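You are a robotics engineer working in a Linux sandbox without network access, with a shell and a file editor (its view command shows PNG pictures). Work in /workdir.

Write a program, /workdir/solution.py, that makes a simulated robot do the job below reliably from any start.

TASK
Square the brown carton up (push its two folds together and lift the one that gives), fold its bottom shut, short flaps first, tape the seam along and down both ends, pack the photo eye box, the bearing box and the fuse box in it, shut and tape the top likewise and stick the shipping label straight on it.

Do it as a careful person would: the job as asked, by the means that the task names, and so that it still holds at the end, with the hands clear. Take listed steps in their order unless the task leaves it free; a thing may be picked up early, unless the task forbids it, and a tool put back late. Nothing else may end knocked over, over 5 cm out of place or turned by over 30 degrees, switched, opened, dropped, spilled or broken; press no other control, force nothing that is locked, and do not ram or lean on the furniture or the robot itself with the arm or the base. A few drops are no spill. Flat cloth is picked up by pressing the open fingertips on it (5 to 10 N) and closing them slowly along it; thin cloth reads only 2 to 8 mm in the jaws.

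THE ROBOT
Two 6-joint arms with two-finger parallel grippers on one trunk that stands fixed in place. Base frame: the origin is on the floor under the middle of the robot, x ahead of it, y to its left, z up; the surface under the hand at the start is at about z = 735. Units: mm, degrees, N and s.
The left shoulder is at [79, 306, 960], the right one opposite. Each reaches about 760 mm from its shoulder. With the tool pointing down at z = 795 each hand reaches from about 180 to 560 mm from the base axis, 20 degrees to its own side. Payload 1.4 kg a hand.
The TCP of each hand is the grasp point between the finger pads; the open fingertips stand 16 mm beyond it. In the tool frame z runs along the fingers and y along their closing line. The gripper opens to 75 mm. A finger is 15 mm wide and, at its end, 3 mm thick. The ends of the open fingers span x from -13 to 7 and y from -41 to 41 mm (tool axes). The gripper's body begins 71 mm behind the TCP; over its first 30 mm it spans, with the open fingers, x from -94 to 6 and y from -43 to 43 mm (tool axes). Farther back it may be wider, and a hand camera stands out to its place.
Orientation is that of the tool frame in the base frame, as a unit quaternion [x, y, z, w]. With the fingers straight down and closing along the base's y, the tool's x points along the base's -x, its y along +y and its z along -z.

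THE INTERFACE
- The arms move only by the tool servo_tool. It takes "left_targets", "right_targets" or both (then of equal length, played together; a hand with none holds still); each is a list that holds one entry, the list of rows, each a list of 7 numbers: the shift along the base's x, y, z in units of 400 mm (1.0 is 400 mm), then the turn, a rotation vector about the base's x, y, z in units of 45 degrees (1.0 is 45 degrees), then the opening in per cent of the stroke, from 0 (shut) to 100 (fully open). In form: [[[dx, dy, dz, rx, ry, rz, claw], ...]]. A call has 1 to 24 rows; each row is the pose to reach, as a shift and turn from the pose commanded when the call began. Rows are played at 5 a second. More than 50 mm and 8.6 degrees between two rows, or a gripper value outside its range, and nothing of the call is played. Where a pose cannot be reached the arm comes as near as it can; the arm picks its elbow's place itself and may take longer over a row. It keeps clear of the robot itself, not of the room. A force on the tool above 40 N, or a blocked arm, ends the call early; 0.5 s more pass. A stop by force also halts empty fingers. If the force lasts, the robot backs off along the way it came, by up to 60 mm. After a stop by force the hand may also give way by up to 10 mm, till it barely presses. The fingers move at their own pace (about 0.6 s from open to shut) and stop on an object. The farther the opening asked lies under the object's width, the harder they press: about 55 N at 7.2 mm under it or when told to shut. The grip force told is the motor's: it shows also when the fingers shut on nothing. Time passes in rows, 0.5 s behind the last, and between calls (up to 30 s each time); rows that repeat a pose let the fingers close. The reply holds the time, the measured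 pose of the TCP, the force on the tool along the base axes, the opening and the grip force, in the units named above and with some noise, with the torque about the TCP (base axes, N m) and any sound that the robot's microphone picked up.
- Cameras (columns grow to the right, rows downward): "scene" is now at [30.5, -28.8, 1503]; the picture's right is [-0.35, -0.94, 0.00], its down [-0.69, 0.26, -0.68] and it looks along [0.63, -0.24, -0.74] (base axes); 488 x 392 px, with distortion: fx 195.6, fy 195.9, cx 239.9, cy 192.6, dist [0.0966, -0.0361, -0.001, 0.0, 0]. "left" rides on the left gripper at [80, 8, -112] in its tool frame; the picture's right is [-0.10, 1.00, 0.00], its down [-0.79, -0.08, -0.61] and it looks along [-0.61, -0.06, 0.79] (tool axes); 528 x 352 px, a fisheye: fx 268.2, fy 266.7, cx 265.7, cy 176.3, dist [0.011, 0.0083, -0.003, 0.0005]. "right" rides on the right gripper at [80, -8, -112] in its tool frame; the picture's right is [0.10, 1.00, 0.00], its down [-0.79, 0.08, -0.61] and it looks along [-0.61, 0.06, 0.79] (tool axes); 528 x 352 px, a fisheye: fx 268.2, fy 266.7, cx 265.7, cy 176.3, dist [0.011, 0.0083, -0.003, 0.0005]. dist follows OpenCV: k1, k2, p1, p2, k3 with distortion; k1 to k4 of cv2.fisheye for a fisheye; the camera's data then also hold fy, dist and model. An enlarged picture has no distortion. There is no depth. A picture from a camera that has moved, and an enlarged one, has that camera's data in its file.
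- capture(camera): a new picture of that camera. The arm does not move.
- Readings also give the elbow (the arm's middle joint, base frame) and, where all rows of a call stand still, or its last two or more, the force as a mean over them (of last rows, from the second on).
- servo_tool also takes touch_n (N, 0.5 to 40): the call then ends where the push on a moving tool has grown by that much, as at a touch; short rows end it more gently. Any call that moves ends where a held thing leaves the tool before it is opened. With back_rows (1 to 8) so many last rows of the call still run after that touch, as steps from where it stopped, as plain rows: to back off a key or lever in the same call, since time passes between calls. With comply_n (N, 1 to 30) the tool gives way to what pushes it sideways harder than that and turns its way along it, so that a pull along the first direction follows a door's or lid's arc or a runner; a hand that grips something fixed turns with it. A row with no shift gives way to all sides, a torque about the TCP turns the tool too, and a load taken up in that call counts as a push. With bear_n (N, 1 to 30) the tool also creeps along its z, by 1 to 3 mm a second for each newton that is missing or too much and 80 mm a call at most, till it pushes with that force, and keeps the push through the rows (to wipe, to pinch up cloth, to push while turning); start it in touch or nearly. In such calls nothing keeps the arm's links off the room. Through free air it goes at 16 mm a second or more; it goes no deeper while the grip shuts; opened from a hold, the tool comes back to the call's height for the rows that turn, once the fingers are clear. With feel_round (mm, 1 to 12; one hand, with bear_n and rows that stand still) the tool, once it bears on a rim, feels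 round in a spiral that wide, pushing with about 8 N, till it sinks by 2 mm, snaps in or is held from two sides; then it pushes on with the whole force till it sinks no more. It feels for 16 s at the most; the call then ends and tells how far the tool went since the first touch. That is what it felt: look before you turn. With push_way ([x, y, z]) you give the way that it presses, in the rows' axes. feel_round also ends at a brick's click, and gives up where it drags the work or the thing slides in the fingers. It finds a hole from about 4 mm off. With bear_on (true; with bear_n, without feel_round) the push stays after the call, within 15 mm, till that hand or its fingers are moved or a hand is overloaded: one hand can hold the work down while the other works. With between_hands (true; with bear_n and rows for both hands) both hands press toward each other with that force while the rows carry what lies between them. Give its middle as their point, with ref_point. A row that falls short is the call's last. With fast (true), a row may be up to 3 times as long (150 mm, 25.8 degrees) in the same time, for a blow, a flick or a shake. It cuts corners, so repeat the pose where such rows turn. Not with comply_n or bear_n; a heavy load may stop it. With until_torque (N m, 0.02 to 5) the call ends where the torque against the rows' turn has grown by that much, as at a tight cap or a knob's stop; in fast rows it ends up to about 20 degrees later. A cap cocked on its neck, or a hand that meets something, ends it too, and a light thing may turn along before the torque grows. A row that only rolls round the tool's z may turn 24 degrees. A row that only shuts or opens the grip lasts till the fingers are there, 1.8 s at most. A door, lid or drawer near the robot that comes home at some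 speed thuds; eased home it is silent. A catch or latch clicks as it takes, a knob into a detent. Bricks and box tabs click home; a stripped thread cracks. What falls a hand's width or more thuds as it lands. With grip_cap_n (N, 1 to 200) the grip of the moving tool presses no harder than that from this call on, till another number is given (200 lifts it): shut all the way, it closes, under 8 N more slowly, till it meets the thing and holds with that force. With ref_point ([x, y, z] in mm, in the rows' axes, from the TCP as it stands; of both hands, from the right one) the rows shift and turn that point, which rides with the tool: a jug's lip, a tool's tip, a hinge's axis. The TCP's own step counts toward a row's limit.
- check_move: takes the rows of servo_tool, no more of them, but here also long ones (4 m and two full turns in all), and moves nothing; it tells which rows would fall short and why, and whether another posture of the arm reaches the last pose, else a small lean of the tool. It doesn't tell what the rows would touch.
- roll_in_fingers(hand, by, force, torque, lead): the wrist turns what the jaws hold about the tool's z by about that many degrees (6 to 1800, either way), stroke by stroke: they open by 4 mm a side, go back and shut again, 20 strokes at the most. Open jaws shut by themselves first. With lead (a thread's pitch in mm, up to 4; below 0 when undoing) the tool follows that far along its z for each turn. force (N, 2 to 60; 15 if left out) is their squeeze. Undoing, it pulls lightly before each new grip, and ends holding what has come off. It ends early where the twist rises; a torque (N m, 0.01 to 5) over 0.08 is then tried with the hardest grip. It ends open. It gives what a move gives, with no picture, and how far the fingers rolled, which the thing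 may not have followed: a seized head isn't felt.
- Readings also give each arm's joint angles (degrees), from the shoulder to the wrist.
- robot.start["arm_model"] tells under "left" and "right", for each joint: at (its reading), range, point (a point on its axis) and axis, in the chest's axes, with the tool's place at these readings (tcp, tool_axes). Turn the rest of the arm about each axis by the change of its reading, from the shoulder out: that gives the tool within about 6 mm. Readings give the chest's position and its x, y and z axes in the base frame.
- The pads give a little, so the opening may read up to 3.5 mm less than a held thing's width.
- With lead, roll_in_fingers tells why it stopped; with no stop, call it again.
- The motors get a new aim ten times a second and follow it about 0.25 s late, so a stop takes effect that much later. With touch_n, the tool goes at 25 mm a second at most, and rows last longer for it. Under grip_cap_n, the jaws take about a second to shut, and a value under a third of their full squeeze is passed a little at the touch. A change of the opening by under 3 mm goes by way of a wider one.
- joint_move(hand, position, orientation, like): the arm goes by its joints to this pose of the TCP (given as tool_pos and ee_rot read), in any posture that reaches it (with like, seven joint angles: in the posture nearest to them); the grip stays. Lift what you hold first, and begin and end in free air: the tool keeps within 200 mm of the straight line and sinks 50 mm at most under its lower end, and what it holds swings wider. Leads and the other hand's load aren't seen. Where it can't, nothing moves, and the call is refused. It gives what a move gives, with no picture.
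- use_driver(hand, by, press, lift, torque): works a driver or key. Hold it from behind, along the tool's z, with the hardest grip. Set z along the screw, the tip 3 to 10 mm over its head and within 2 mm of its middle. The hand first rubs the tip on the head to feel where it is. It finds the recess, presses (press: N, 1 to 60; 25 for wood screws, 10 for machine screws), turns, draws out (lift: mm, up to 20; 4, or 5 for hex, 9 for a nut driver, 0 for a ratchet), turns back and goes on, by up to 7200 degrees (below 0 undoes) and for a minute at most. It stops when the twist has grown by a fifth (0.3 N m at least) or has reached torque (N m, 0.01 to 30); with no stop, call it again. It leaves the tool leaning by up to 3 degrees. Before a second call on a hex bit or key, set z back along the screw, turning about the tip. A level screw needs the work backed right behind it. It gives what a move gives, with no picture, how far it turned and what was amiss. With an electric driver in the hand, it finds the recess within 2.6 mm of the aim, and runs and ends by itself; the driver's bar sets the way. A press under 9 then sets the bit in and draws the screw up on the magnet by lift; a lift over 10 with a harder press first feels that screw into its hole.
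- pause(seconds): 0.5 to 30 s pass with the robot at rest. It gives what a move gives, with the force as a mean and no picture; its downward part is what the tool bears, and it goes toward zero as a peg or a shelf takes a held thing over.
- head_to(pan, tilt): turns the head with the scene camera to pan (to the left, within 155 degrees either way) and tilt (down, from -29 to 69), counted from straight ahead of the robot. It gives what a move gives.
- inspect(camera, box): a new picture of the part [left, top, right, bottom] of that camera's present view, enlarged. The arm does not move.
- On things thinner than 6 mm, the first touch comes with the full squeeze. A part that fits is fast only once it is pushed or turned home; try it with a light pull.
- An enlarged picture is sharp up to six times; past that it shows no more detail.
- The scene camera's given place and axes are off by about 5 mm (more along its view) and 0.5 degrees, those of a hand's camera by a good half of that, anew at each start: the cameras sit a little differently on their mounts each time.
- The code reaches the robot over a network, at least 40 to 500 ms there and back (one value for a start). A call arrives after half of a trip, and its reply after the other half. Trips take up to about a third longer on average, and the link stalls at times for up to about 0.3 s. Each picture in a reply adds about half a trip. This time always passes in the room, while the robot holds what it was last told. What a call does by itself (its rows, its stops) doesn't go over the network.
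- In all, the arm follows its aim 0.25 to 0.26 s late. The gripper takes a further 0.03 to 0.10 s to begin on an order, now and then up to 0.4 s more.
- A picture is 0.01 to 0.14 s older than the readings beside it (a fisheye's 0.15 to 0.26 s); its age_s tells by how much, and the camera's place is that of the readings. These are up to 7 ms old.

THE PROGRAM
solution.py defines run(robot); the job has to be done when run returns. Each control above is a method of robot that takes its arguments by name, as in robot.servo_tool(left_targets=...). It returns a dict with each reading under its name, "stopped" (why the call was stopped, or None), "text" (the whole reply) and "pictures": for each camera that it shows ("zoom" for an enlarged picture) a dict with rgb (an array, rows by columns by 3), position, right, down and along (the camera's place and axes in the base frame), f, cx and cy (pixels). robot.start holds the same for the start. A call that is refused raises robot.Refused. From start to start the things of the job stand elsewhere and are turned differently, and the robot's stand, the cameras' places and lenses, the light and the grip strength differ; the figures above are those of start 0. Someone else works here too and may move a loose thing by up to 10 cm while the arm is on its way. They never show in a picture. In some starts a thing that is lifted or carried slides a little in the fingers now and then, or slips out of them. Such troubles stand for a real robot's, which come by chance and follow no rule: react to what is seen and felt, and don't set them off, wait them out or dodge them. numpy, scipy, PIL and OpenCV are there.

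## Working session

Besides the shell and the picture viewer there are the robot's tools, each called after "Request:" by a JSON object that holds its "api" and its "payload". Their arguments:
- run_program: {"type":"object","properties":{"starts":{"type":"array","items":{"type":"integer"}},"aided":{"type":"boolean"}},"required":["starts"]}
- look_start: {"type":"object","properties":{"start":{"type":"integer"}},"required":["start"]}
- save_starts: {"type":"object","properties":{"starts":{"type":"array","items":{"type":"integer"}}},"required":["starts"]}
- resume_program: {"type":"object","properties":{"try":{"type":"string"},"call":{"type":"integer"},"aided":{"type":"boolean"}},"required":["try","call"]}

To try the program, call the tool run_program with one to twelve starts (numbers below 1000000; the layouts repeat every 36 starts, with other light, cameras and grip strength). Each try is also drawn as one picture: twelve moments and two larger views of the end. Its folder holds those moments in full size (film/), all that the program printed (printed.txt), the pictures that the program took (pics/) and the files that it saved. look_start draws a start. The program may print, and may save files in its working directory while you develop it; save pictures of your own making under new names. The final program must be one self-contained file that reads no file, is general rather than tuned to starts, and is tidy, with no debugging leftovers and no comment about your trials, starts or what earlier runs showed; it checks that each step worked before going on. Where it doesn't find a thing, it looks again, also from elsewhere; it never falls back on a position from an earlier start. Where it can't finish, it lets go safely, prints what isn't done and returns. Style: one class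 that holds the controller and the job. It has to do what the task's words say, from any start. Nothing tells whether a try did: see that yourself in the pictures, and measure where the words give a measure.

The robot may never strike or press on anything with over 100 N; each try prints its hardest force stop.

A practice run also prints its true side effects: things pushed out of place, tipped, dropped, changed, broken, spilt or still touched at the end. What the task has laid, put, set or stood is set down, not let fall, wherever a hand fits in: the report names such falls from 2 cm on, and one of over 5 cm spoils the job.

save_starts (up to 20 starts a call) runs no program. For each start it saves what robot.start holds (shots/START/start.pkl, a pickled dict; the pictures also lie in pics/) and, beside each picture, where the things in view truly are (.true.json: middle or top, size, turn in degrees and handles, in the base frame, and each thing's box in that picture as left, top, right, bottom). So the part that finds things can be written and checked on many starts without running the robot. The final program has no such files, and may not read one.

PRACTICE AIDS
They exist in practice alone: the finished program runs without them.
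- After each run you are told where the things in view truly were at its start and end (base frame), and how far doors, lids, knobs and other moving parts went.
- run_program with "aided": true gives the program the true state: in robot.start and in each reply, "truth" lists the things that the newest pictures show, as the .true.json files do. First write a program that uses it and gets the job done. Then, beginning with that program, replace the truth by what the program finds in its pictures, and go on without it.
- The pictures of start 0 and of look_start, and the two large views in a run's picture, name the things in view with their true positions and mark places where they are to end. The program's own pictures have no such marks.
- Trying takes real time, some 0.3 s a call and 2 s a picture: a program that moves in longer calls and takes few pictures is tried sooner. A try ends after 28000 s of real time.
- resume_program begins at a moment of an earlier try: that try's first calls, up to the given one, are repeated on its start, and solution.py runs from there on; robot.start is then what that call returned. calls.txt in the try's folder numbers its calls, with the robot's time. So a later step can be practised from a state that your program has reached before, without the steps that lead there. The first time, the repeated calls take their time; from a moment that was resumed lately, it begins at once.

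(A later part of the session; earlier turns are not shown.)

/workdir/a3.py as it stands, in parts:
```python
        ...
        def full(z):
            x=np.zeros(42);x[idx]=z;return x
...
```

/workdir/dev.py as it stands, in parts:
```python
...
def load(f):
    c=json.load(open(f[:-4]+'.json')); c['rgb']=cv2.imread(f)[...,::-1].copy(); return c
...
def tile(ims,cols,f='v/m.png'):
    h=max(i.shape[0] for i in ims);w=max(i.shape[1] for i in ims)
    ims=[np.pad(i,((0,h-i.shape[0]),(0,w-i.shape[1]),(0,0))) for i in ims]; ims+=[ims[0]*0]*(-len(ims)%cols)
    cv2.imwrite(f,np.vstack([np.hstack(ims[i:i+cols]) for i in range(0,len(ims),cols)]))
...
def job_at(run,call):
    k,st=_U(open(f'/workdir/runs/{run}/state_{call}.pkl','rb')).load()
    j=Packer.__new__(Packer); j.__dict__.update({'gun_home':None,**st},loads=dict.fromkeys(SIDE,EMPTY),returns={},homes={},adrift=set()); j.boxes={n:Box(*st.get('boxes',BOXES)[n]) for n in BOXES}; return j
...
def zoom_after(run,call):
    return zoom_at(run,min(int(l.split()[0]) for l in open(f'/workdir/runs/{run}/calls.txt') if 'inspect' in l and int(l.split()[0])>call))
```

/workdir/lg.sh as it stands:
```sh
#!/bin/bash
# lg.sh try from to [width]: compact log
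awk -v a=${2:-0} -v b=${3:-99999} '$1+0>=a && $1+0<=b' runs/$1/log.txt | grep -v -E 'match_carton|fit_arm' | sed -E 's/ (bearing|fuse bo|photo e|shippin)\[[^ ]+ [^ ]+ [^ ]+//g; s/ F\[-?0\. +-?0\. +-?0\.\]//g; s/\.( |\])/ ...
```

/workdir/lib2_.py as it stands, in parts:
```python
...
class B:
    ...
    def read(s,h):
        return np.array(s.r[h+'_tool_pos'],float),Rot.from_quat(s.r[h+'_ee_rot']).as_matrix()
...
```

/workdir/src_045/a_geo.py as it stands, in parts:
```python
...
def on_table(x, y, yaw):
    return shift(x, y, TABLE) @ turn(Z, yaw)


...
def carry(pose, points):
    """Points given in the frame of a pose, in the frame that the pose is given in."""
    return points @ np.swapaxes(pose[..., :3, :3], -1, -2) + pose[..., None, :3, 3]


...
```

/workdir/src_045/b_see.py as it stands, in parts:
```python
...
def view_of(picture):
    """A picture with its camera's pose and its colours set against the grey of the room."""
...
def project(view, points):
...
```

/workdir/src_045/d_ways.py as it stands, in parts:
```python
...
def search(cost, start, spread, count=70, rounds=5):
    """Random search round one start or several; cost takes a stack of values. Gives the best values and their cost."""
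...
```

```bash
cd /workdir && ./lg.sh 045_start11 466 592 250 | sed -E 's/ (Bw|bbf|btf|ftf|lbf|rbf|rtf|ltf|rw|lw|fbf)=[-0-9]+//g; s/ F\[[^]]*\]//g' | cut -c1-190; cat src/h_pack.py
```

```text
 466 1190 98 l [350 -55 974] e[-0 1 -4] w56
 466 1190 98 ==== 10 pack the bearing box
 468 1196 98 measure: 0 [344.1 -64.4 -4.6] brown c[358, 19, 787]y-4t90
 469 1196 98 refind: fuse box [604.4 196.2 -51.5] true ([611.0, 205.0, 748.0], -51.0, 0)
 470 1196 98 refind: bearing box [315.9 219.7 74.3] true ([322.0, 225.0, 750.0], -15.0, 0)
 472 1202 99 l [318 227 829] e[1 1 2] w75
 474 1204 99 confirm: [1.4 1.9 0.3]
 475 1206 99 l [317 228 749] e[2 1 0] w75
 476 1211 99 l [317 228 749] e[1 1 -0] w0
 476 1211 99 let_go RuntimeError: the bearing box is not in the fingers
 477 1213 99 l [318 229 809] e[-2 -0 -3] w12
 478 1215 99 r [285 -523 1047] e[1 1 0] w60
 480 1220 99 ==== 10 pack the bearing box
 481 1220 99 measure: 0 [344.1 -64.4 -4.6] brown c[358, 19, 787]y-4t90
 482 1220 99 refind: fuse box [604.3 196.2 -51.6] true ([611.0, 205.0, 748.0], -51.0, 0)
 489 1225 99 refind: bearing box [261.9 139.8 164.4] true ([268.0, 145.0, 750.0], -15.0, 0)
 491 1233 100 l [270 138 829] e[-0 1 2] w75
 493 1235 100 confirm: [1.8 0.5 0.2]
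 494 1237 100 l [269 138 749] e[1 -1 1] w75
 495 1240 100 l [269 138 749] e[-1 0 -0] w54
 496 1242 100 l [269 138 829] e[-0 0 -2] w54
 498 1250 100 l [312 -93 818] e[2 -0 2] w54
 499 1251 100 l [312 -93 818] e[2 -0 2] w54
 499 1251 100 trim: [0 0 0] left [2.6 -0.1 1.8]
 500 1254 100 l [312 -93 763] e[7 -4 8] w54
 501 1256 100 l [312 -93 763] e[6 -5 9] w62
 502 1259 100 l [314 -66 963] e[-0 -1 -4] w62
 502 1259 100 ==== 11 pack the fuse box
 505 1267 100 measure: 0 [345 -62.9 -5.5] brown c[359, 21, 787]y-5t90
 506 1267 100 refind: fuse box [604.4 196.2 -51.6] true ([611.0, 205.0, 748.0], -51.0, 0)
 508 1274 101 l [609 190 825] e[1 -1 2] w62
 510 1275 101 confirm: [-0.5 2.1 0.6]
 511 1277 101 l [610 191 745] e[0 -1 4] w62
 512 1280 101 l [610 191 745] e[-1 -1 1] w39
 513 1282 101 STOP servo_tool stopped in row 8 (left hand): the held thing left the tool; the commanded pose is now the [9, 62, 0, 46, 50, 75, -42] [-42, 0, 0, 100, 60, 90, 0]
 515 1284 101 let_go RuntimeError: stopped in row 8 (left hand): the held thing left the tool; the commanded pose is now the measured one
 516 1286 101 l [612 190 872] e[-2 -0 3] w12
 517 1288 101 r [283 -523 1048] e[-0 0 0] w72
 520 1297 101 ==== 11 pack the fuse box
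 521 1297 101 measure: 0 [345.2 -62.9 -5.5] brown c[359, 21, 787]y-5t90
 524 1306 101 r [345 -63 965] e[-1 -3 0] w0
 526 1307 101 seen_inside: False
 533 1316 102 refind: fuse box [599.7 189.8 128.3] true ([611.0, 202.0, 748.0], -51.0, 0) ON SIDE
 536 1326 102 l [610 177 839] e[1 1 1] w48
 538 1327 102 confirm: [4 -3.4 0.7]
 539 1330 102 l [610 180 759] e[1 -0 3] w48
 540 1334 102 l [610 180 759] e[2 -1 3] w0
 540 1334 102 let_go RuntimeError: the fuse box is not in the fingers
 541 1336 102 l [611 179 822] e[-2 -0 -6] w12
 542 1337 102 r [67 -554 1024] e[-0 0 -0] w12
 544 1345 102 ==== 11 pack the fuse box
 545 1345 102 measure: 0 [345.2 -62.9 -5.5] brown c[359, 21, 787]y-5t90
 548 1354 102 r [345 -63 965] e[-1 0 0] w0
 550 1355 102 seen_inside: False
 551 1355 102 refind: fuse box [601.3 191.2 128.8] true ([612.0, 203.0, 748.0], -50.0, 0) ON SIDE
 553 1362 103 l [611 179 839] e[3 -1 1] w48
 555 1363 103 confirm: [3.2 -3.7 0.7]
 556 1366 103 l [612 181 759] e[1 -1 4] w48
 557 1369 103 l [612 181 759] e[0 -1 4] w0
 557 1369 103 let_go RuntimeError: the fuse box is not in the fingers
 558 1371 103 l [612 180 823] e[-2 -1 -5] w12
 559 1374 103 r [344 -62 1025] e[-1 -0 1] w12
 562 1387 103 ==== 11 pack the fuse box
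 563 1387 103 measure: 0 [345.1 -62.9 -5.5] brown c[359, 21, 787]y-5t90
 565 1393 103 r [345 -63 965] e[0 -1 1] w0
 567 1395 103 seen_inside: False
 568 1395 103 refind: fuse box [608.5 196.6 130 ] true ([615.0, 205.0, 748.0], -49.0, 0)
 570 1402 104 l [614 190 825] e[1 0 2] w62
 572 1403 104 confirm: [-0.8 -2 0.4]
 573 1405 104 l [615 191 745] e[-0 0 5] w62
 574 1408 104 l [615 191 745] e[-1 -0 1] w39
 575 1411 104 l [615 191 825] e[-3 1 -4] w39
 577 1419 104 REACH left hand out of reach, approached as far as the arm can: row 10 (row 10: the arm would meet the other arm; short by 26.0 mm and 2.0 degrees) right_tool_pos: [349.0, -57.
 578 1419 104 REFUSED joint_move it found no way there; nothing moved
 578 1419 104 let_go RuntimeError: a pose was out of reach
 579 1421 104 l [452 52 1009] e[23 -14 2] w39
 580 1423 104 r [346 -63 1026] e[-0 -1 0] w12
 585 1440 104 STOP servo_tool stopped in row 2 (left hand): the force on the tool passed its limit at 40 N
 589 1442 104 final brown c[359, 21, 787]y-5t90 44.0, 772.0], -98.0), ([501.0, -602.0, 764.0], 26.0)]
 592 1455 104 end
    def packing_options(self, name):
        """For each hand and grip that fit in the carton: both, the packing and the picking."""
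        box, options = self.boxes[name], []
        for lean in (0, 6, -6, 12, -12, 18, -18, 24):
            grips = [box_grip(box, lean, x) for x in (0, 8, -8, 16, -16) if abs(x) < box.long / 4]
            fits = [(min(cost for cost, _ in action), k, action) for k, action in enumerate(packing(box, grip) for grip in grips) if action]
            if fits:
                _, k, action = min(fits)
                options += [(hand, grips[k], action, picking(box, grips[k])) for hand in SIDE]
        return options

    def pick_costs(self, name, works):
        """A function of the carton's places that gives the cost of each of these works that pick a box."""
        place, hull, costs, middles = self.places.pop(name), bounds(self.shape), [], []
        for hand, action in works:
            rates = self.rate(hand, action, place)
            for k in np.argsort(rates)[:3]:
                down = moved(on_table(*place), action[k][1][1])
                balls, radii = self.arm_balls(self.posture(hand, down.poses)[1], down.widths, np.vstack([FINGER_BALLS, HAND_BALLS]))
                costs.append(rates[k])
                middles.append(balls)
        self.places[name] = place

        def cost(places):
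            gaps = gap(carry(inverse(on_table(*places.T))[:, None, None], np.array(middles)), hull) - radii
            return (costs + dread(gaps.min((-1, -2)), 7)).reshape(len(places), len(works), -1).min(-1)
        return cost

    def packing_costs(self, name, options):
        """A function of the carton's places: the costs of the options, and last that of laying the box elsewhere first."""
        box = self.boxes[name]
        straight = self.pick_costs(name, [(hand, pick) for hand, _, _, pick in options])
        anyhow = self.pick_costs(name, [(hand, picking(box, grip)) for hand, grip in box_grips(box)])

        def cost(places):
            packs = np.column_stack([self.effort([(hand, action)], places, boxes=0) for hand, _, action, _ in options])
            return np.column_stack([packs + straight(places), packs.min(1) + 9 + np.minimum(anyhow(places).min(1), 25)])
        return cost

    def place_for_packing(self, first):
        """Moves the carton to where the boxes that are left, and most of all the first, are easily packed."""
        costs = {name: self.packing_costs(name, self.packing_options(name)) for name in BOXES if name in self.places}
        self.bring([], self.facing(-40)[2],
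                   lambda places: sum(cost(places).min(1) * (1 if name == first else .6) for name, cost in costs.items()))

    def pack(self, name):
        """Packs a box; one that no hand can take straight to the carton is first laid within reach."""
        for attempt in range(6):
            self.measure()
            if name in self.homes and self.seen_inside(name):
                return
            for other in {name} | set(BOXES) & set(self.places):
                self.refind(other)
            options = self.packing_options(name)
            costs = self.packing_costs(name, options)(self.places['carton'][None])[0]
            if costs.min() > 7 and attempt % 3 == 0:
                self.place_for_packing(name)
            elif costs.argmin() == len(options):
                hand, _, _, pick = min(options, key=lambda option: self.effort([option[::2]], self.places['carton']))
                self.shift_box(name, lambda spots: self.effort([(hand, pick)], spots))
            else:
                break
        else:
            raise RuntimeError(f'the {name} is out of reach')
        hand, grip, action, pick = options[self.choose(costs[:-1])]
        with self.reaching_for(name) as place:
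            pick = self.plan(hand, pick, place)
        self.grasp(hand, name, pick, box_load(self.boxes[name], grip), self.boxes[name].wide, GENTLE)
        self.set_down(hand, name, self.plan(hand, action, load=self.loads[hand]))

    def label_options(self):
        """For the best grips and both halves of the top: the cost of peeling, the hand, the grip and the label's frame."""
        grips = [(cost, hand, label_grip(*style)) for hand in SIDE
                 for cost, style in styles({0: 0, 20: .5, -20: .5, 38: 1.5, -38: 1.5, 52: 4, -52: 4}, {90: 0, -90: 0})]
        with self.reaching_for('label') as place:
            grips = [(cost + self.effort([(hand, peeling(grip))], place), hand, grip) for cost, hand, grip in grips]
        return [(*option, shift(0, side, UPRIGHT + HALF_HEIGHTS[0] + BOARD))
                for option in sorted(grips, key=lambda option: option[0])[:10] for side in (30, -30)]

    def lay_label(self):
        """One hand peels the label off and lays it on; the other holds its far end till the fingers are out."""
        def holder(hand, stick):
            return [corners for joints in self.posture(hand, chain(stick[2:]).poses[[0, -1]])[0] for corners in self.arm_blocks(hand, joints)]

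        def wishes(places):
            pins = {hand: self.effort([(OTHER[hand], pinning(options[0][3] @ shift(y=-30))[::4])], places) for hand in SIDE}
            return np.min([cost + pins[hand] + self.effort([(hand, sticking(frame, grip))], places)
                           for cost, hand, grip, frame in options], 0)
        self.measure()
        if self.label_on_top() is not None:
            return
        self.refind('label')
        options = self.label_options()
        self.facing(0)
        self.bring([], 0, wishes, by_flap=False)
        place, options, costs = self.places['carton'], self.label_options(), []
        for cost, hand, grip, frame in options:
            cost += self.effort([(hand, sticking(frame, grip))], place)
            if cost < 60:
                cost += self.rate(OTHER[hand], pinning(frame), place, blocks=holder(hand, self.plan(hand, sticking(frame, grip)))).min()
            costs.append(cost)
        _, hand, grip, frame = options[self.choose(costs)]
        with self.reaching_for('label') as place:
            peel = {hand: self.plan(hand, peeling(grip), place)}
        stick = {hand: self.plan(hand, sticking(frame, grip))}
        pin = {OTHER[hand]: self.plan(OTHER[hand], pinning(frame), blocks=holder(hand, stick[hand]))}
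        self.approach(peel)
        self.phase(peel, 1, 10, 2)
        self.phase(peel, 2, hold=5)
        self.phase(peel, 3, 7)
        self.approach(stick)
        self.phase(stick, 1, 6, 2)
        self.approach(pin)
        self.phase(stick, 2, 6, 2)
        self.phase(stick, 3, hold=3)
        self.phase(stick, 4, 8)
        self.phase(pin, 1)
        self.measure()
        if self.label_on_top() is None:
            raise RuntimeError('the label is not on the carton')

    def press_label(self):
        self.measure()
        place = self.label_on_top()
        if place is None:
            raise RuntimeError('the label is not on the carton')
        action = dabbing(shift(*place[:2], UPRIGHT + HALF_HEIGHTS[0] + BOARD) @ turn(Z, place[2]))
        hand = min(SIDE, key=lambda hand: self.effort([(hand, action)], self.places['carton']))
        self.approach({hand: self.plan(hand, action)}, 14)
        self.measure()
        place = self.label_on_top()
        if place is None or abs(place[2]) > 10:
            raise RuntimeError('the label does not lie straight')

    def steps(self):
        shut = [('fold the short flaps', self.fold_short_flaps), ('fold the long flaps and tape the seam', self.tape_shut)]
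        return [('find the things', self.survey), ('locate the hands', self.calibrate), ('make room', self.clear_table),
                ('square the carton up', self.square_up), ('stand it bottom up', self.stand_up), *((f'{name} of the bottom', step) for name, step in shut),
                ('lay it on end', self.lay_on_end), ('set it upright', self.set_upright),
                *((f'pack the {name}', lambda name=name: self.pack(name)) for name in BOXES),
                *((f'{name} of the top', step) for name, step in shut),
                ('put the tape gun back', self.return_gun), ('lay the label on', self.lay_label), ('press the label on', self.press_label)]

    def run(self):
        steps = self.steps()
        try:
            while steps:
                self.retry(steps[0][1], tries=4)
                del steps[0]
        except (RuntimeError, self.robot.Refused) as trouble:
            print(f'Stopped: {trouble}. Not done:', '; '.join(name for name, _ in steps))


def run(robot):
    Packer(robot).run()
```

```bash
cd /workdir && cat > t.py <<'E'
exec(open('dev.py').read())
import re
ims=[]
for s in (28,34,12,3,4,16,32,1,11):
    run=f'045_start{s}'; L=open(f'runs/{run}/log.txt').read()
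    c=int(re.search(r'(\d+) +\d+ +\d+ ==== 9',L)[1]); j=job_at(run,c)
    v=view_of(load(zoom_after(run,c-2)))
    F=on_table(*j.places['carton'])
    # rectify the near end wall
    sgn=-1 if F[0,0]>0 else 1
    ys,zs=np.meshgrid(np.linspace(80,-80,240),np.linspace(125,-10,203))
    P=carry(F,np.stack([np.full(ys.shape,sgn*113.4),ys*-sgn,zs],-1).reshape(-1,3))
    uv=project(v,P).reshape(*ys.shape,2).astype(np.float32)
    im=cv2.remap(np.ascontiguousarray(v['rgb'][...,::-1]).astype(np.uint8),uv[...,0],uv[...,1],cv2.INTER_CUBIC)
    im=cv2.convertScaleAbs(im,alpha=200/np.percentile(im,97))
    for z in range(0,101,25): cv2.line(im,(0,int((125-z)*1.5)),(12,int((125-z)*1.5)),(0,255,0))
    cv2.putText(im,str(s),(15,15),0,.5,(0,255,255)); ims.append(im)
tile(ims,5)
E
python t.py; cat src/f_look.py
```

```text
    # ------------------------------------------------------------ looking

    def scene_view(self, picture):
        view = view_of(picture)
        return dict(view, pose=view['pose'] @ self.scene_error)

    def hand_view(self, hand):
        """A picture of a hand's camera; the arm must have been at rest."""
        picture = self.robot.capture(camera=hand)['pictures'][hand]
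        return dict(view_of(picture), pose=self.tip(hand) @ self.mounts[hand] @ nudge(self.errors[hand][9:]))

    def turn_head(self, pan):
        self.reading = self.robot.head_to(pan=pan, tilt=56.)
        self.scene = self.scene_view(self.robot.capture(camera='scene')['pictures']['scene'])

    def zoom(self, point, size):
        """An enlarged picture, size mm wide, round a point."""
        whole = np.array(self.scene['light'].shape[::-1])
        half = size / 2 * self.scene['f'] / length(point - origin(self.scene['pose'])) * whole / whole[0]
        middle = np.clip(project(self.scene, np.array(point, float)), half, whole - half)
        box = np.r_[middle - half, middle + half].astype(int).tolist()
        return self.scene_view(self.robot.inspect(camera='scene', box=box)['pictures']['zoom'])

    def overviews(self):
        """Views of the whole table, set after set: from the head, from the head turned, and from the hands."""
        for pan in (-15., -35., 10.):
            self.turn_head(pan)
            yield [self.scene, self.zoom((480, 130, TABLE), 800), self.zoom((520, -400, TABLE), 900)]
        self.stand_back(LOOKING)
        self.reading = self.robot.pause(seconds=1.)
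        views = [self.hand_view(hand) for hand in SIDE]
        self.stand_back(PARKED)
        yield views

    def close_up(self, name, place, view=None):
        """Refines a thing's place in this or an enlarged picture. Gives the picture, or None if it is not there."""
        shape = self.shape_of(name)
        middle = carry(on_table(*place), bounds(shape)).mean(0)
        view = view or self.zoom(middle, CLOSE_UP.get(name, 320))
        if name == 'leaflet':
            self.places[name] = np.array(place)
            return view
        if name == 'carton':
            opposite = (*(2 * middle[:2] - place[:2]), place[2] + 180)
            place = min((settle(view, shape, guess)[0] for guess in (place, opposite)), key=lambda guess: slot_light(view, guess))
        place, share = settle(view, shape, place)
        if name in BOXES and name in self.homes:
            fallen = on_its_side(self.boxes[name])
            other_place, other_share = settle(view, box_shape(fallen), place)
            if other_share > max(share, .45):
                self.boxes[name], place, share = fallen, other_place, other_share
        if share > .45:
            self.places[name] = np.array([*place[:2], wrap(place[2])])
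            return view

    def find(self, names):
        """Searches the table for these things, and gives a close picture of each."""
        self.stand_back(PARKED)
        found = {}
        for views in self.overviews():
            if not self.places:
                self.near, self.left = table_edges(self.scene)
            for name in set(names) - set(found):
                xs = 560 if name == 'leaflet' else 150, 1000
                scans = [scan(view, MARKS[name], xs, (-850, self.left), YAWS.get(name, range(0, 180, 6))) for view in views]
                (score, place), view = max(zip(scans, views), key=lambda pair: pair[0][0])
                view = score > .4 and (self.close_up(name, place) or view.get('model') == 'fisheye' and self.close_up(name, place, view))
                if view:
                    found[name] = view
            if len(found) == len(names):
                return found
        raise RuntimeError('not found: ' + ', '.join(set(names) - set(found)))

    def hidden(self, name):
        """Whether the carton hides a thing from the head."""
        ray = np.linspace((*self.places[name][:2], TABLE), origin(self.scene['pose']), 60)
        return name != 'carton' and gap(ray, self.blocks(['carton'])[0]).min() < 25

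    def refind(self, name):
        """Looks at a thing where it was, and searches for it if it has gone."""
        if name not in self.places or not (self.close_up(name, self.places[name]) or self.hidden(name)):
            self.find([name])

    def survey(self):
        """Finds everything, and from the things' known sizes how the head camera sits on its mount."""
        views = self.find(list(MARKS))
        del views['leaflet']

        def model(values):
            return [(dict(view, pose=view['pose'] @ nudge(values[:6])), placed(on_table(*place), self.shape_of(name)))
                    for (name, view), place in zip(views.items(), values[6:].reshape(-1, 3))]
        start = np.concatenate([np.zeros(6), *(self.places[name] for name in views)])
        values = fit(model, start, [5, 7, 9, .5, .5, .5] + [30, 30, 10] * len(views), (8, 8, 4, 2, 2))[0]
        self.scene_error = self.scene_error @ nudge(values[:6])
        self.places.update(zip(views, values[6:].reshape(-1, 3)))

    def view_points(self, hand, count=8):
        """Postures, as unlike as can be, in which a hand's camera sees much of what is on the table."""
        random, tries = np.random.default_rng(1), 3000
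        carton = carry(on_table(*self.places['carton']), bounds(self.shape)).mean(0)
        others = np.mean([(*self.places[name][:2], TABLE) for name in (*BOXES, 'label')], 0)
        poses = (aim(random.uniform(-70, 70, tries) - 30 * SIDE[hand], random.uniform(-5, 45, tries))
                 @ turn(X, random.uniform(-35, 35, tries)) @ turn(Z, random.uniform(-50, 50, tries)))
        camera = (carton + (others - carton) * (.55 if hand == 'left' else .05) + random.normal(0, 20, (tries, 3))
                  - direct(poses, (-.35, 0, .94)) * random.uniform(280, 400, (tries, 1)))
        poses[:, :3, 3] = camera - direct(poses, origin(self.mounts[hand]))
        joints, frames, room = self.posture(hand, poses)
        middles, radii = self.arm_balls(frames, np.zeros(tries), np.vstack([FINGER_BALLS, HAND_BALLS]))
        margin = np.min([(gap(middles, corners) - radii).min(-1) for corners in self.blocks(self.places)], 0)
        margin = np.minimum(margin, self.body_margin(frames, middles, radii))
        joints = joints[(room > 8) & (margin > 55) & (origin(poses)[:, 2] > TABLE + 120) & (poses[:, 2, 2] < -.55)][:150]
        chosen = joints[:1]
        while len(chosen) < count:
            chosen = np.vstack([chosen, joints[length((joints[:, None] - chosen) * (2, 1, 1, 1, 1, .7)).min(1).argmax()]])
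        return chosen[np.argsort(chosen[:, 5])]

    def fit_arm(self, hand):
        """Fits the errors of an arm to where its camera was seen to be and where it touched the table."""
        joints, cameras, weights = map(np.array, zip(*self.sightings[hand]))
        usual = np.array([1, 1, 1, 5, 5, 3, 20, 20, 20, 2.5, 2.5, 4, .35, .35, .35])

        def misses(errors):
            poses = inverse(cameras) @ true_pose(hand, joints, errors) @ self.mounts[hand] @ nudge(errors[9:])
            heights = [(true_pose(hand, touch, errors)[2, 3] - TABLE - 1.2) / .3 for touch in self.touches[hand]]
            return np.concatenate([*(weight @ six_of(pose) for weight, pose in zip(weights, poses)), heights, errors / usual])
        self.errors[hand] = least_squares(misses, self.errors[hand], loss='soft_l1', f_scale=2).x

    def calibrate(self):
        """The arms are not where they read: each camera is located from the things in several postures."""
        before = dict(self.places)
        shape = [piece for name in set(MARKS) - {'leaflet'} for piece in placed(on_table(*self.places[name]), self.shape_of(name))]
        for hand in SIDE:
            self.sightings[hand] = []
            for joints in self.view_points(hand):
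                self.travel({hand: np.r_[joints, 0]})
                self.reading = self.robot.pause(seconds=.5)
                pose, share, information = locate(self.hand_view(hand), shape)
                if share > .4:
                    doubt = 4 * inverse(information + 1e-6 * np.eye(6)) + np.diag(np.repeat((.7, .15), 3) ** 2)
                    self.sightings[hand].append((self.bent_joints(hand), pose, np.linalg.cholesky(inverse(doubt)).T))
            self.stand_back(PARKED, [hand])
        for name in ('carton', 'tape gun', *BOXES):
            self.refind(name)
        if length(self.places['carton'] - before['carton']) > 4 or min(map(len, self.sightings.values())) < 5:
            raise RuntimeError('the hands could not be located')
        for hand in SIDE:
            self.fit_arm(hand)

    def carton_looks(self):
        """Pictures of the carton, each with places to look for it: where it was, then all round, then from the side."""
        place = self.places['carton']
        middle = carry(on_table(*place), bounds(self.shape)).mean(0)
        self.stand_back()
        yield self.zoom(middle, 620), place[None]
        self.stand_back(PARKED)
        for pan in (-15., -30.):
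            self.turn_head(pan)
            yield self.zoom(middle, 900), place + block(range(-120, 121, 40), range(-120, 121, 40), (-40, -20, 0, 20, 40))

    @staticmethod
    def match(view, shape, guesses, angle):
        """The place and angle near these with which shape(values) suits a picture best, and the share of its outline met."""
        values = max(([*guess, angle] for guess in guesses), key=lambda values: agreement(view, shape(values)))
        values = climb(lambda values: agreement(view, shape(values)), values, (10, 10, 6, 8))[0]
        return fit(lambda values: [(view, shape(values))], values, [10] * 4, (16, 8, 4, 2, 2))[:2]

    def measure(self, *shapes):
        """Measures the carton, which may be askew, and tells which of these shapes it has; without any, it has kept its own."""
        shapes = shapes or [self.shape]
        for view, guesses in self.carton_looks():
            matches = [self.match(view, lambda values: placed(on_table(*values[:3]) @ shear(values[3]), shape), guesses, 0)
                       for shape in shapes]
            scores = np.array([agreement(view, placed(on_table(*values[:3]) @ shear(values[3]), shape))
                               for (values, _), shape in zip(matches, shapes)])
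            best = int(np.argmax(scores / abs(scores).max() + [.15 * share for _, share in matches]))
            if matches[best][1] > .35:
                self.places['carton'], self.shape, self.sight = matches[best][0][:3], shapes[best], view
                return best
        raise RuntimeError('the carton is not as it should be')

    def measure_corner(self):
        """Measures the lying carton and the angle between its walls."""
        def shape(values):
            return placed(on_table(*values[:3]), lying_shape(values[3]))
        for view, guesses in self.carton_looks():
            values, share = max((self.match(view, shape, guesses, corner) for corner in (8, 45, 90)), key=lambda pair: pair[1])
            if share > .35:
                self.places['carton'], self.corner = values[:3], max(values[3], FLAT)
                self.shape = lying_shape(self.corner)
                return
        raise RuntimeError('the carton is not as it should be')

    def confirm(self, hand, name):
        """Checks with the camera of the hand that has come for a thing that it still lies there. Gives the shift to make."""
        self.reading = self.robot.pause(seconds=.5)
        view, shape, known = self.hand_view(hand), self.shape_of(name), self.places[name]
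        seen, share, _ = fit(lambda values: [(view, placed(on_table(*values), shape))], known, (4, 4, 3), (8, 4, 2, 2))
        if share < .25 or length(seen - known) > 14 + 3 * self.doubt:
            del self.places[name]
            raise RuntimeError(f'the {name} is no longer where it was')
        return on_table(*(seen + known) / 2) @ inverse(on_table(*known))

    def on_top(self):
        return on_table(*self.places['carton']) @ shift(z=self.middle + HALF_HEIGHTS[0] + BOARD)

    def tape_cover(self):
        """The share of the seam that looks more deeply coloured than the card beside it, in the last picture of the carton."""
        points = carry(self.on_top(), block(range(-100, 101, 5), (-52, -7, 7, 52), [0]))
        depth = sample(self.sight['chroma'].real, project(self.sight, points)).reshape(-1, 4)
        return np.mean(depth[:, 1:3].min(1) - depth[:, ::3].min(1) > .2)

    def label_on_top(self):
        """The label's place on the carton in the last picture of that, or None."""
        def shape(values):
            return placed(self.on_top() @ shift(*values[:2], -FEEDER_HEIGHT) @ turn(Z, values[2]), LABEL)
        guesses = block(range(-40, 41, 10), range(-45, 46, 10), (-15, 0, 15))
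        pale = np.clip(1 - self.sight['chroma'].real / .35, 0, 1)
        scores = [cv2.mean(pale, paint(self.sight, shape(values)))[0] for values in guesses]
        view = dict(self.sight, tints={'white': pale})
        place = fit(lambda values: [(view, shape(values))], guesses[np.argmax(scores)], (10, 10, 10), (12, 8, 4, 2, 2))[0]
        return place if max(scores) > .6 else None

    def seen_inside(self, name):
        """Looks into the carton for a box, with the hand that gets over it best."""
        above = [(cost, [way(shift(z=230) @ aim(*style))]) for cost, style in styles(dict.fromkeys(range(0, 360, 30), 0), {0: 0, 20: 1})]
        hand = min(SIDE, key=lambda hand: self.effort([(hand, above)], self.places['carton']))
        self.approach({hand: self.plan(hand, above)})
        self.reading = self.robot.pause(seconds=.5)
        view = self.hand_view(hand)
        points = carry(on_table(*self.places['carton']), block(range(-105, 106, 5), range(-70, 71, 5), [35]))
        return (sample(tint(view, BOXES[name].colour), project(view, points)) > .5).sum() * 25 > 300
```

View /workdir/v/m.png

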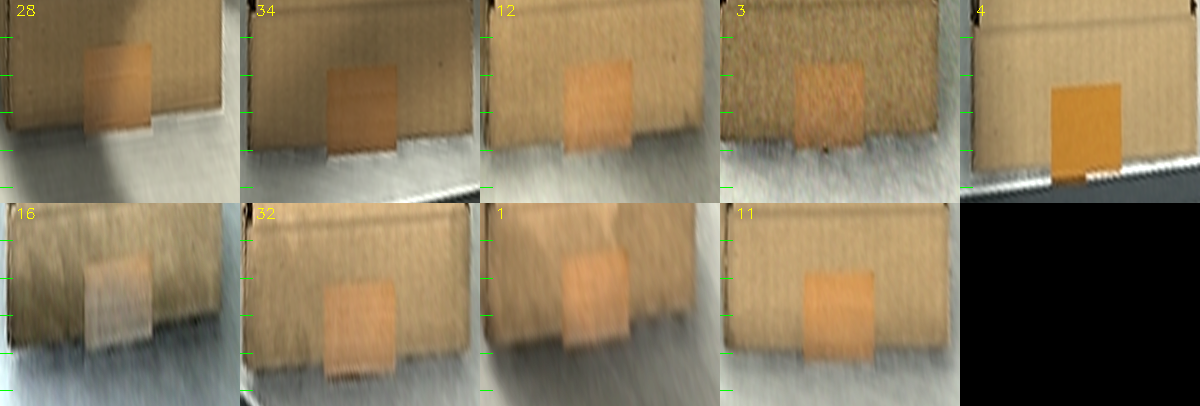

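```bash
cd /workdir && F='s/ (Bw|bbf|btf|ftf|lbf|rbf|rtf|ltf|rw|lw|fbf)=[-0-9]+//g; s/ F\[[^]]*\]//g'; grep -h 'REACH' runs/045_start34/log.txt | sed -n '1p;2p;$p' | cut -c1-140,280-400; ./lg.sh 045_start34 240 273 250 | grep -E 'measure|roll:|^ *[0-9]+ [0-9]+ [0-9]+ l ' | sed -E "$F" | cut -c1-130; echo; ./lg.sh 045_start3 484 546 250 | sed -E "$F" | cut -c1-150; echo;  ./lg.sh 045_start28 228 262 250 | sed -E "$F" | cut -c1-150
```

```text
 268  655   68 REACH  left hand out of reach, approached as far as the arm can: row 4 (row 4: the arm would meet the other arm; short by 8.0ig[48, 48, 0, 50, 54, 87, -8] [0, 18, 0, 82, 47, 32, 102]
 270  657   68 REACH  left hand out of reach, approached as far as the arm can: row 4 (row 4: the arm would meet the other arm; short by 13.ri[48, 48, 0, 49, 55, 87, -9] [0, 18, 0, 82, 47, 32, 102]
 357  834   77 REACH  left hand out of reach, approached as far as the arm can: row 4 (row 4: the arm would meet the other arm; short by 8.0ig[48, 46, 0, 52, 55, 88, -7] [2, 20, 0, 79, 50, 32, 101]
 240 581 64 measure: 0 [463 -120.8 -5.4] brown c[455, -198, 861]y-5t90
 242 592 68 l [471 -33 967] e[-1 1 4] w0 | r [455 -209 967] e[-1 -0 -1] w0
 244 598 68 l [465 -99 917] e[0 2 -1] w0 | r [461 -143 917] e[-1 -3 -2] w0
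 247 616 68 l [418 -117 915] e[-4 7 6] w41
 263 647 68 roll: roller [122 -0 167] e[1 -2 -1] turn [-0 0 -0] brown c[455, -201, 861]y-5t90
 265 651 68 roll: roller [88 -0 194] e[-6 2 -2] turn [1 2 0] brown c[455, -201, 861]y-5t90
 267 654 68 roll: roller [60 -0 194] e[7 -3 -2] turn [-0 -1 -1] brown c[455, -201, 861]y-5t90

 484 1155 83 measure: 0 [387.2 -57.8 15.6] brown c[363, 7, 787]y16t90
 484 1155 83 label_on_top: None
 485 1155 83 refind: label [639.5 -25.3 -1.8] true ([638.0, -34.0, 810.0], -92.0, 0)
 485 1155 85 haul [387.2 -57.8 15.6] -> [412.2 -58.2 -18.4]
 485 1155 86 squeeze half 78 [387.2 -57.8 15.6] -> [412.2 -58.2 -18.4]
 488 1168 86 l [361 35 789] e[-0 1 1] w48 | r [413 -151 789] e[2 -2 2] w48
 489 1171 86 l [366 19 789] e[-1 2 0] w48 | r [408 -134 789] e[-1 -2 -3] w48
 490 1176 86 l [437 17 789] e[3 3 1] w48 | r [387 -134 789] e[-3 -0 -2] w48
 491 1179 86 l [453 64 859] e[-2 1 -5] w48 | r [372 -180 859] e[-1 -0 -4] w48
 494 1188 86 measure: 0 [413.7 -56 -18.1] brown c[435, 9, 787]y-18t90
 494 1188 88 plan left cost 46.2 option 0
 497 1199 88 l [530 -22 870] e[1 2 3] w34
 498 1203 88 l [597 -24 809] e[-8 -13 48] w33
 499 1205 88 l [597 -24 809] e[-1 -4 10] w0
 500 1210 88 l [523 -22 910] e[0 1 -4] w0
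 502 1212 88 l [405 -22 939] e[2 1 -1] w0
 503 1216 88 l [390 -17 874] e[1 -0 2] w0
 505 1223 88 r [466 -41 844] e[-6 -2 1] w0
 506 1225 88 l [383 -14 853] e[4 -2 18] w0
 507 1227 88 l [383 -14 853] e[4 -1 17] w10
 508 1230 88 l [342 -1 884] e[1 0 -1] w10
 509 1232 88 r [466 -41 904] e[-1 0 -3] w0
 512 1240 88 measure: 0 [447 -42.8 -32.7] brown c[486, 13, 787]y-33t90
 512 1240 88 label_on_top: None
 512 1240 88 let_go RuntimeError: the label is not on the carton
 513 1242 88 l [319 486 1041] e[-0 -1 0] w22
 514 1244 88 r [296 -518 1052] e[-0 1 0] w12
 516 1247 88 ==== 15 lay the label on
 517 1247 88 measure: 0 [447.1 -42.9 -32.7] brown c[486, 13, 787]y-33t90
 517 1247 88 label_on_top: None
 518 1247 88 refind: label [639.5 -25.3 -1.8] true ([638.0, -34.0, 810.0], -92.0, 0)
 518 1247 91 haul [447.1 -42.9 -32.7] -> [438.3 -286.9 -32.7]
 518 1247 91 squeeze half 78 [447.1 -42.9 -32.7] -> [440.5 -270.9 -32.7]
 521 1262 91 l [499 38 789] e[7 1 15] w48 | r [395 -124 789] e[-1 -0 -1] w48
 522 1265 91 l [490 24 789] e[0 -0 15] w48 | r [404 -110 789] e[1 -12 -4] w48
 524 1272 91 l [483 -204 789] e[2 -3 16] w48 | r [398 -338 789] e[8 -17 -2] w48
 525 1275 91 l [510 -163 859] e[-2 0 -6] w48 | r [371 -379 859] e[-1 1 -3] w48
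 528 1284 91 measure: 0 [445 -276.9 -24.9] brown c[476, -216, 787]y-25t90
 528 1284 93 plan right cost 37.7 option 2
 531 1295 94 l [530 -22 870] e[1 -0 2] w34
 532 1298 94 l [597 -24 809] e[-0 -0 3] w34
 533 1301 94 l [597 -24 809] e[1 -1 8] w0
 534 1306 94 l [523 -22 910] e[1 -0 -1] w0
 536 1310 94 l [415 -296 939] e[1 1 3] w0
 537 1313 94 l [401 -289 874] e[1 -1 3] w0
 540 1322 94 r [473 -323 844] e[-7 0 2] w0
 541 1324 94 l [394 -286 853] e[2 -0 8] w0
 542 1326 94 l [394 -286 853] e[2 -0 8] w10
 543 1328 94 l [355 -268 884] e[1 -0 -3] w10
 544 1331 94 r [473 -323 904] e[-1 -0 -4] w0

 228 541 55 l [323 62 859] e[-1 -0 -3] w48 | r [321 -195 859] e[-1 1 -1] w48
 231 548 55 measure: 0 [327.9 -68.2 -1.1] brown c[341, 10, 787]y-1t90
 232 548 61 measure: 0 [328.1 -68.2 -1 ] brown c[341, 10, 787]y-1t90
 233 548 61 refind: photo eye box [484 125 84] true ([498.0, 126.0, 754.0], -96.0, 0)
 234 548 61 refind: bearing box [525.8 238.5 58.3] true ([540.0, 239.0, 750.0], 59.0, 0)
 235 548 61 refind: fuse box [350.4 247.2 114.5] true ([364.0, 247.0, 748.0], 115.0, 0)
 235 548 62 plan left cost 16.9 option 15
 238 565 62 l [477 111 837] e[-2 -0 2] w75
 240 566 62 confirm: [5.2 -3.8 0 ]
 241 568 62 l [479 113 757] e[-6 -3 19] w74
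 241 568 62 let_go RuntimeError: the hand did not get round the photo eye box
 242 571 62 l [473 110 836] e[-2 0 -3] w75
 243 573 62 r [281 -494 1034] e[-0 0 -1] w60
 246 582 62 ==== 9 pack the photo eye box
 247 582 62 measure: 0 [328.1 -68.2 -1 ] brown c[341, 10, 787]y-1t90
 248 582 62 refind: photo eye box [484 125 84] true ([498.0, 126.0, 754.0], -96.0, 0)
 249 582 62 refind: bearing box [525.8 238.5 58.3] true ([540.0, 239.0, 750.0], 59.0, 0)
 250 582 62 refind: fuse box [350.4 247.2 114.5] true ([364.0, 247.0, 748.0], 115.0, 0)
 251 582 71 measure: 0 [328.2 -68.2 -1 ] brown c[341, 10, 787]y-1t90
 252 582 71 refind: photo eye box [484 125 84] true ([498.0, 126.0, 754.0], -96.0, 0)
 253 582 71 refind: bearing box [525.8 238.5 58.3] true ([540.0, 239.0, 750.0], 59.0, 0)
 254 582 71 refind: fuse box [350.4 247.2 114.5] true ([364.0, 247.0, 748.0], 115.0, 0)
 254 582 72 plan left cost 27.0 option 16
 257 602 72 l [476 111 837] e[0 -1 3] w75
 259 603 72 confirm: [5.9 -3.6 -0.2]
 260 605 72 l [479 114 757] e[-0 -1 7] w75
 261 608 72 l [479 114 757] e[4 -3 5] w54
 262 611 72 l [479 114 837] e[-2 1 -3] w51
```

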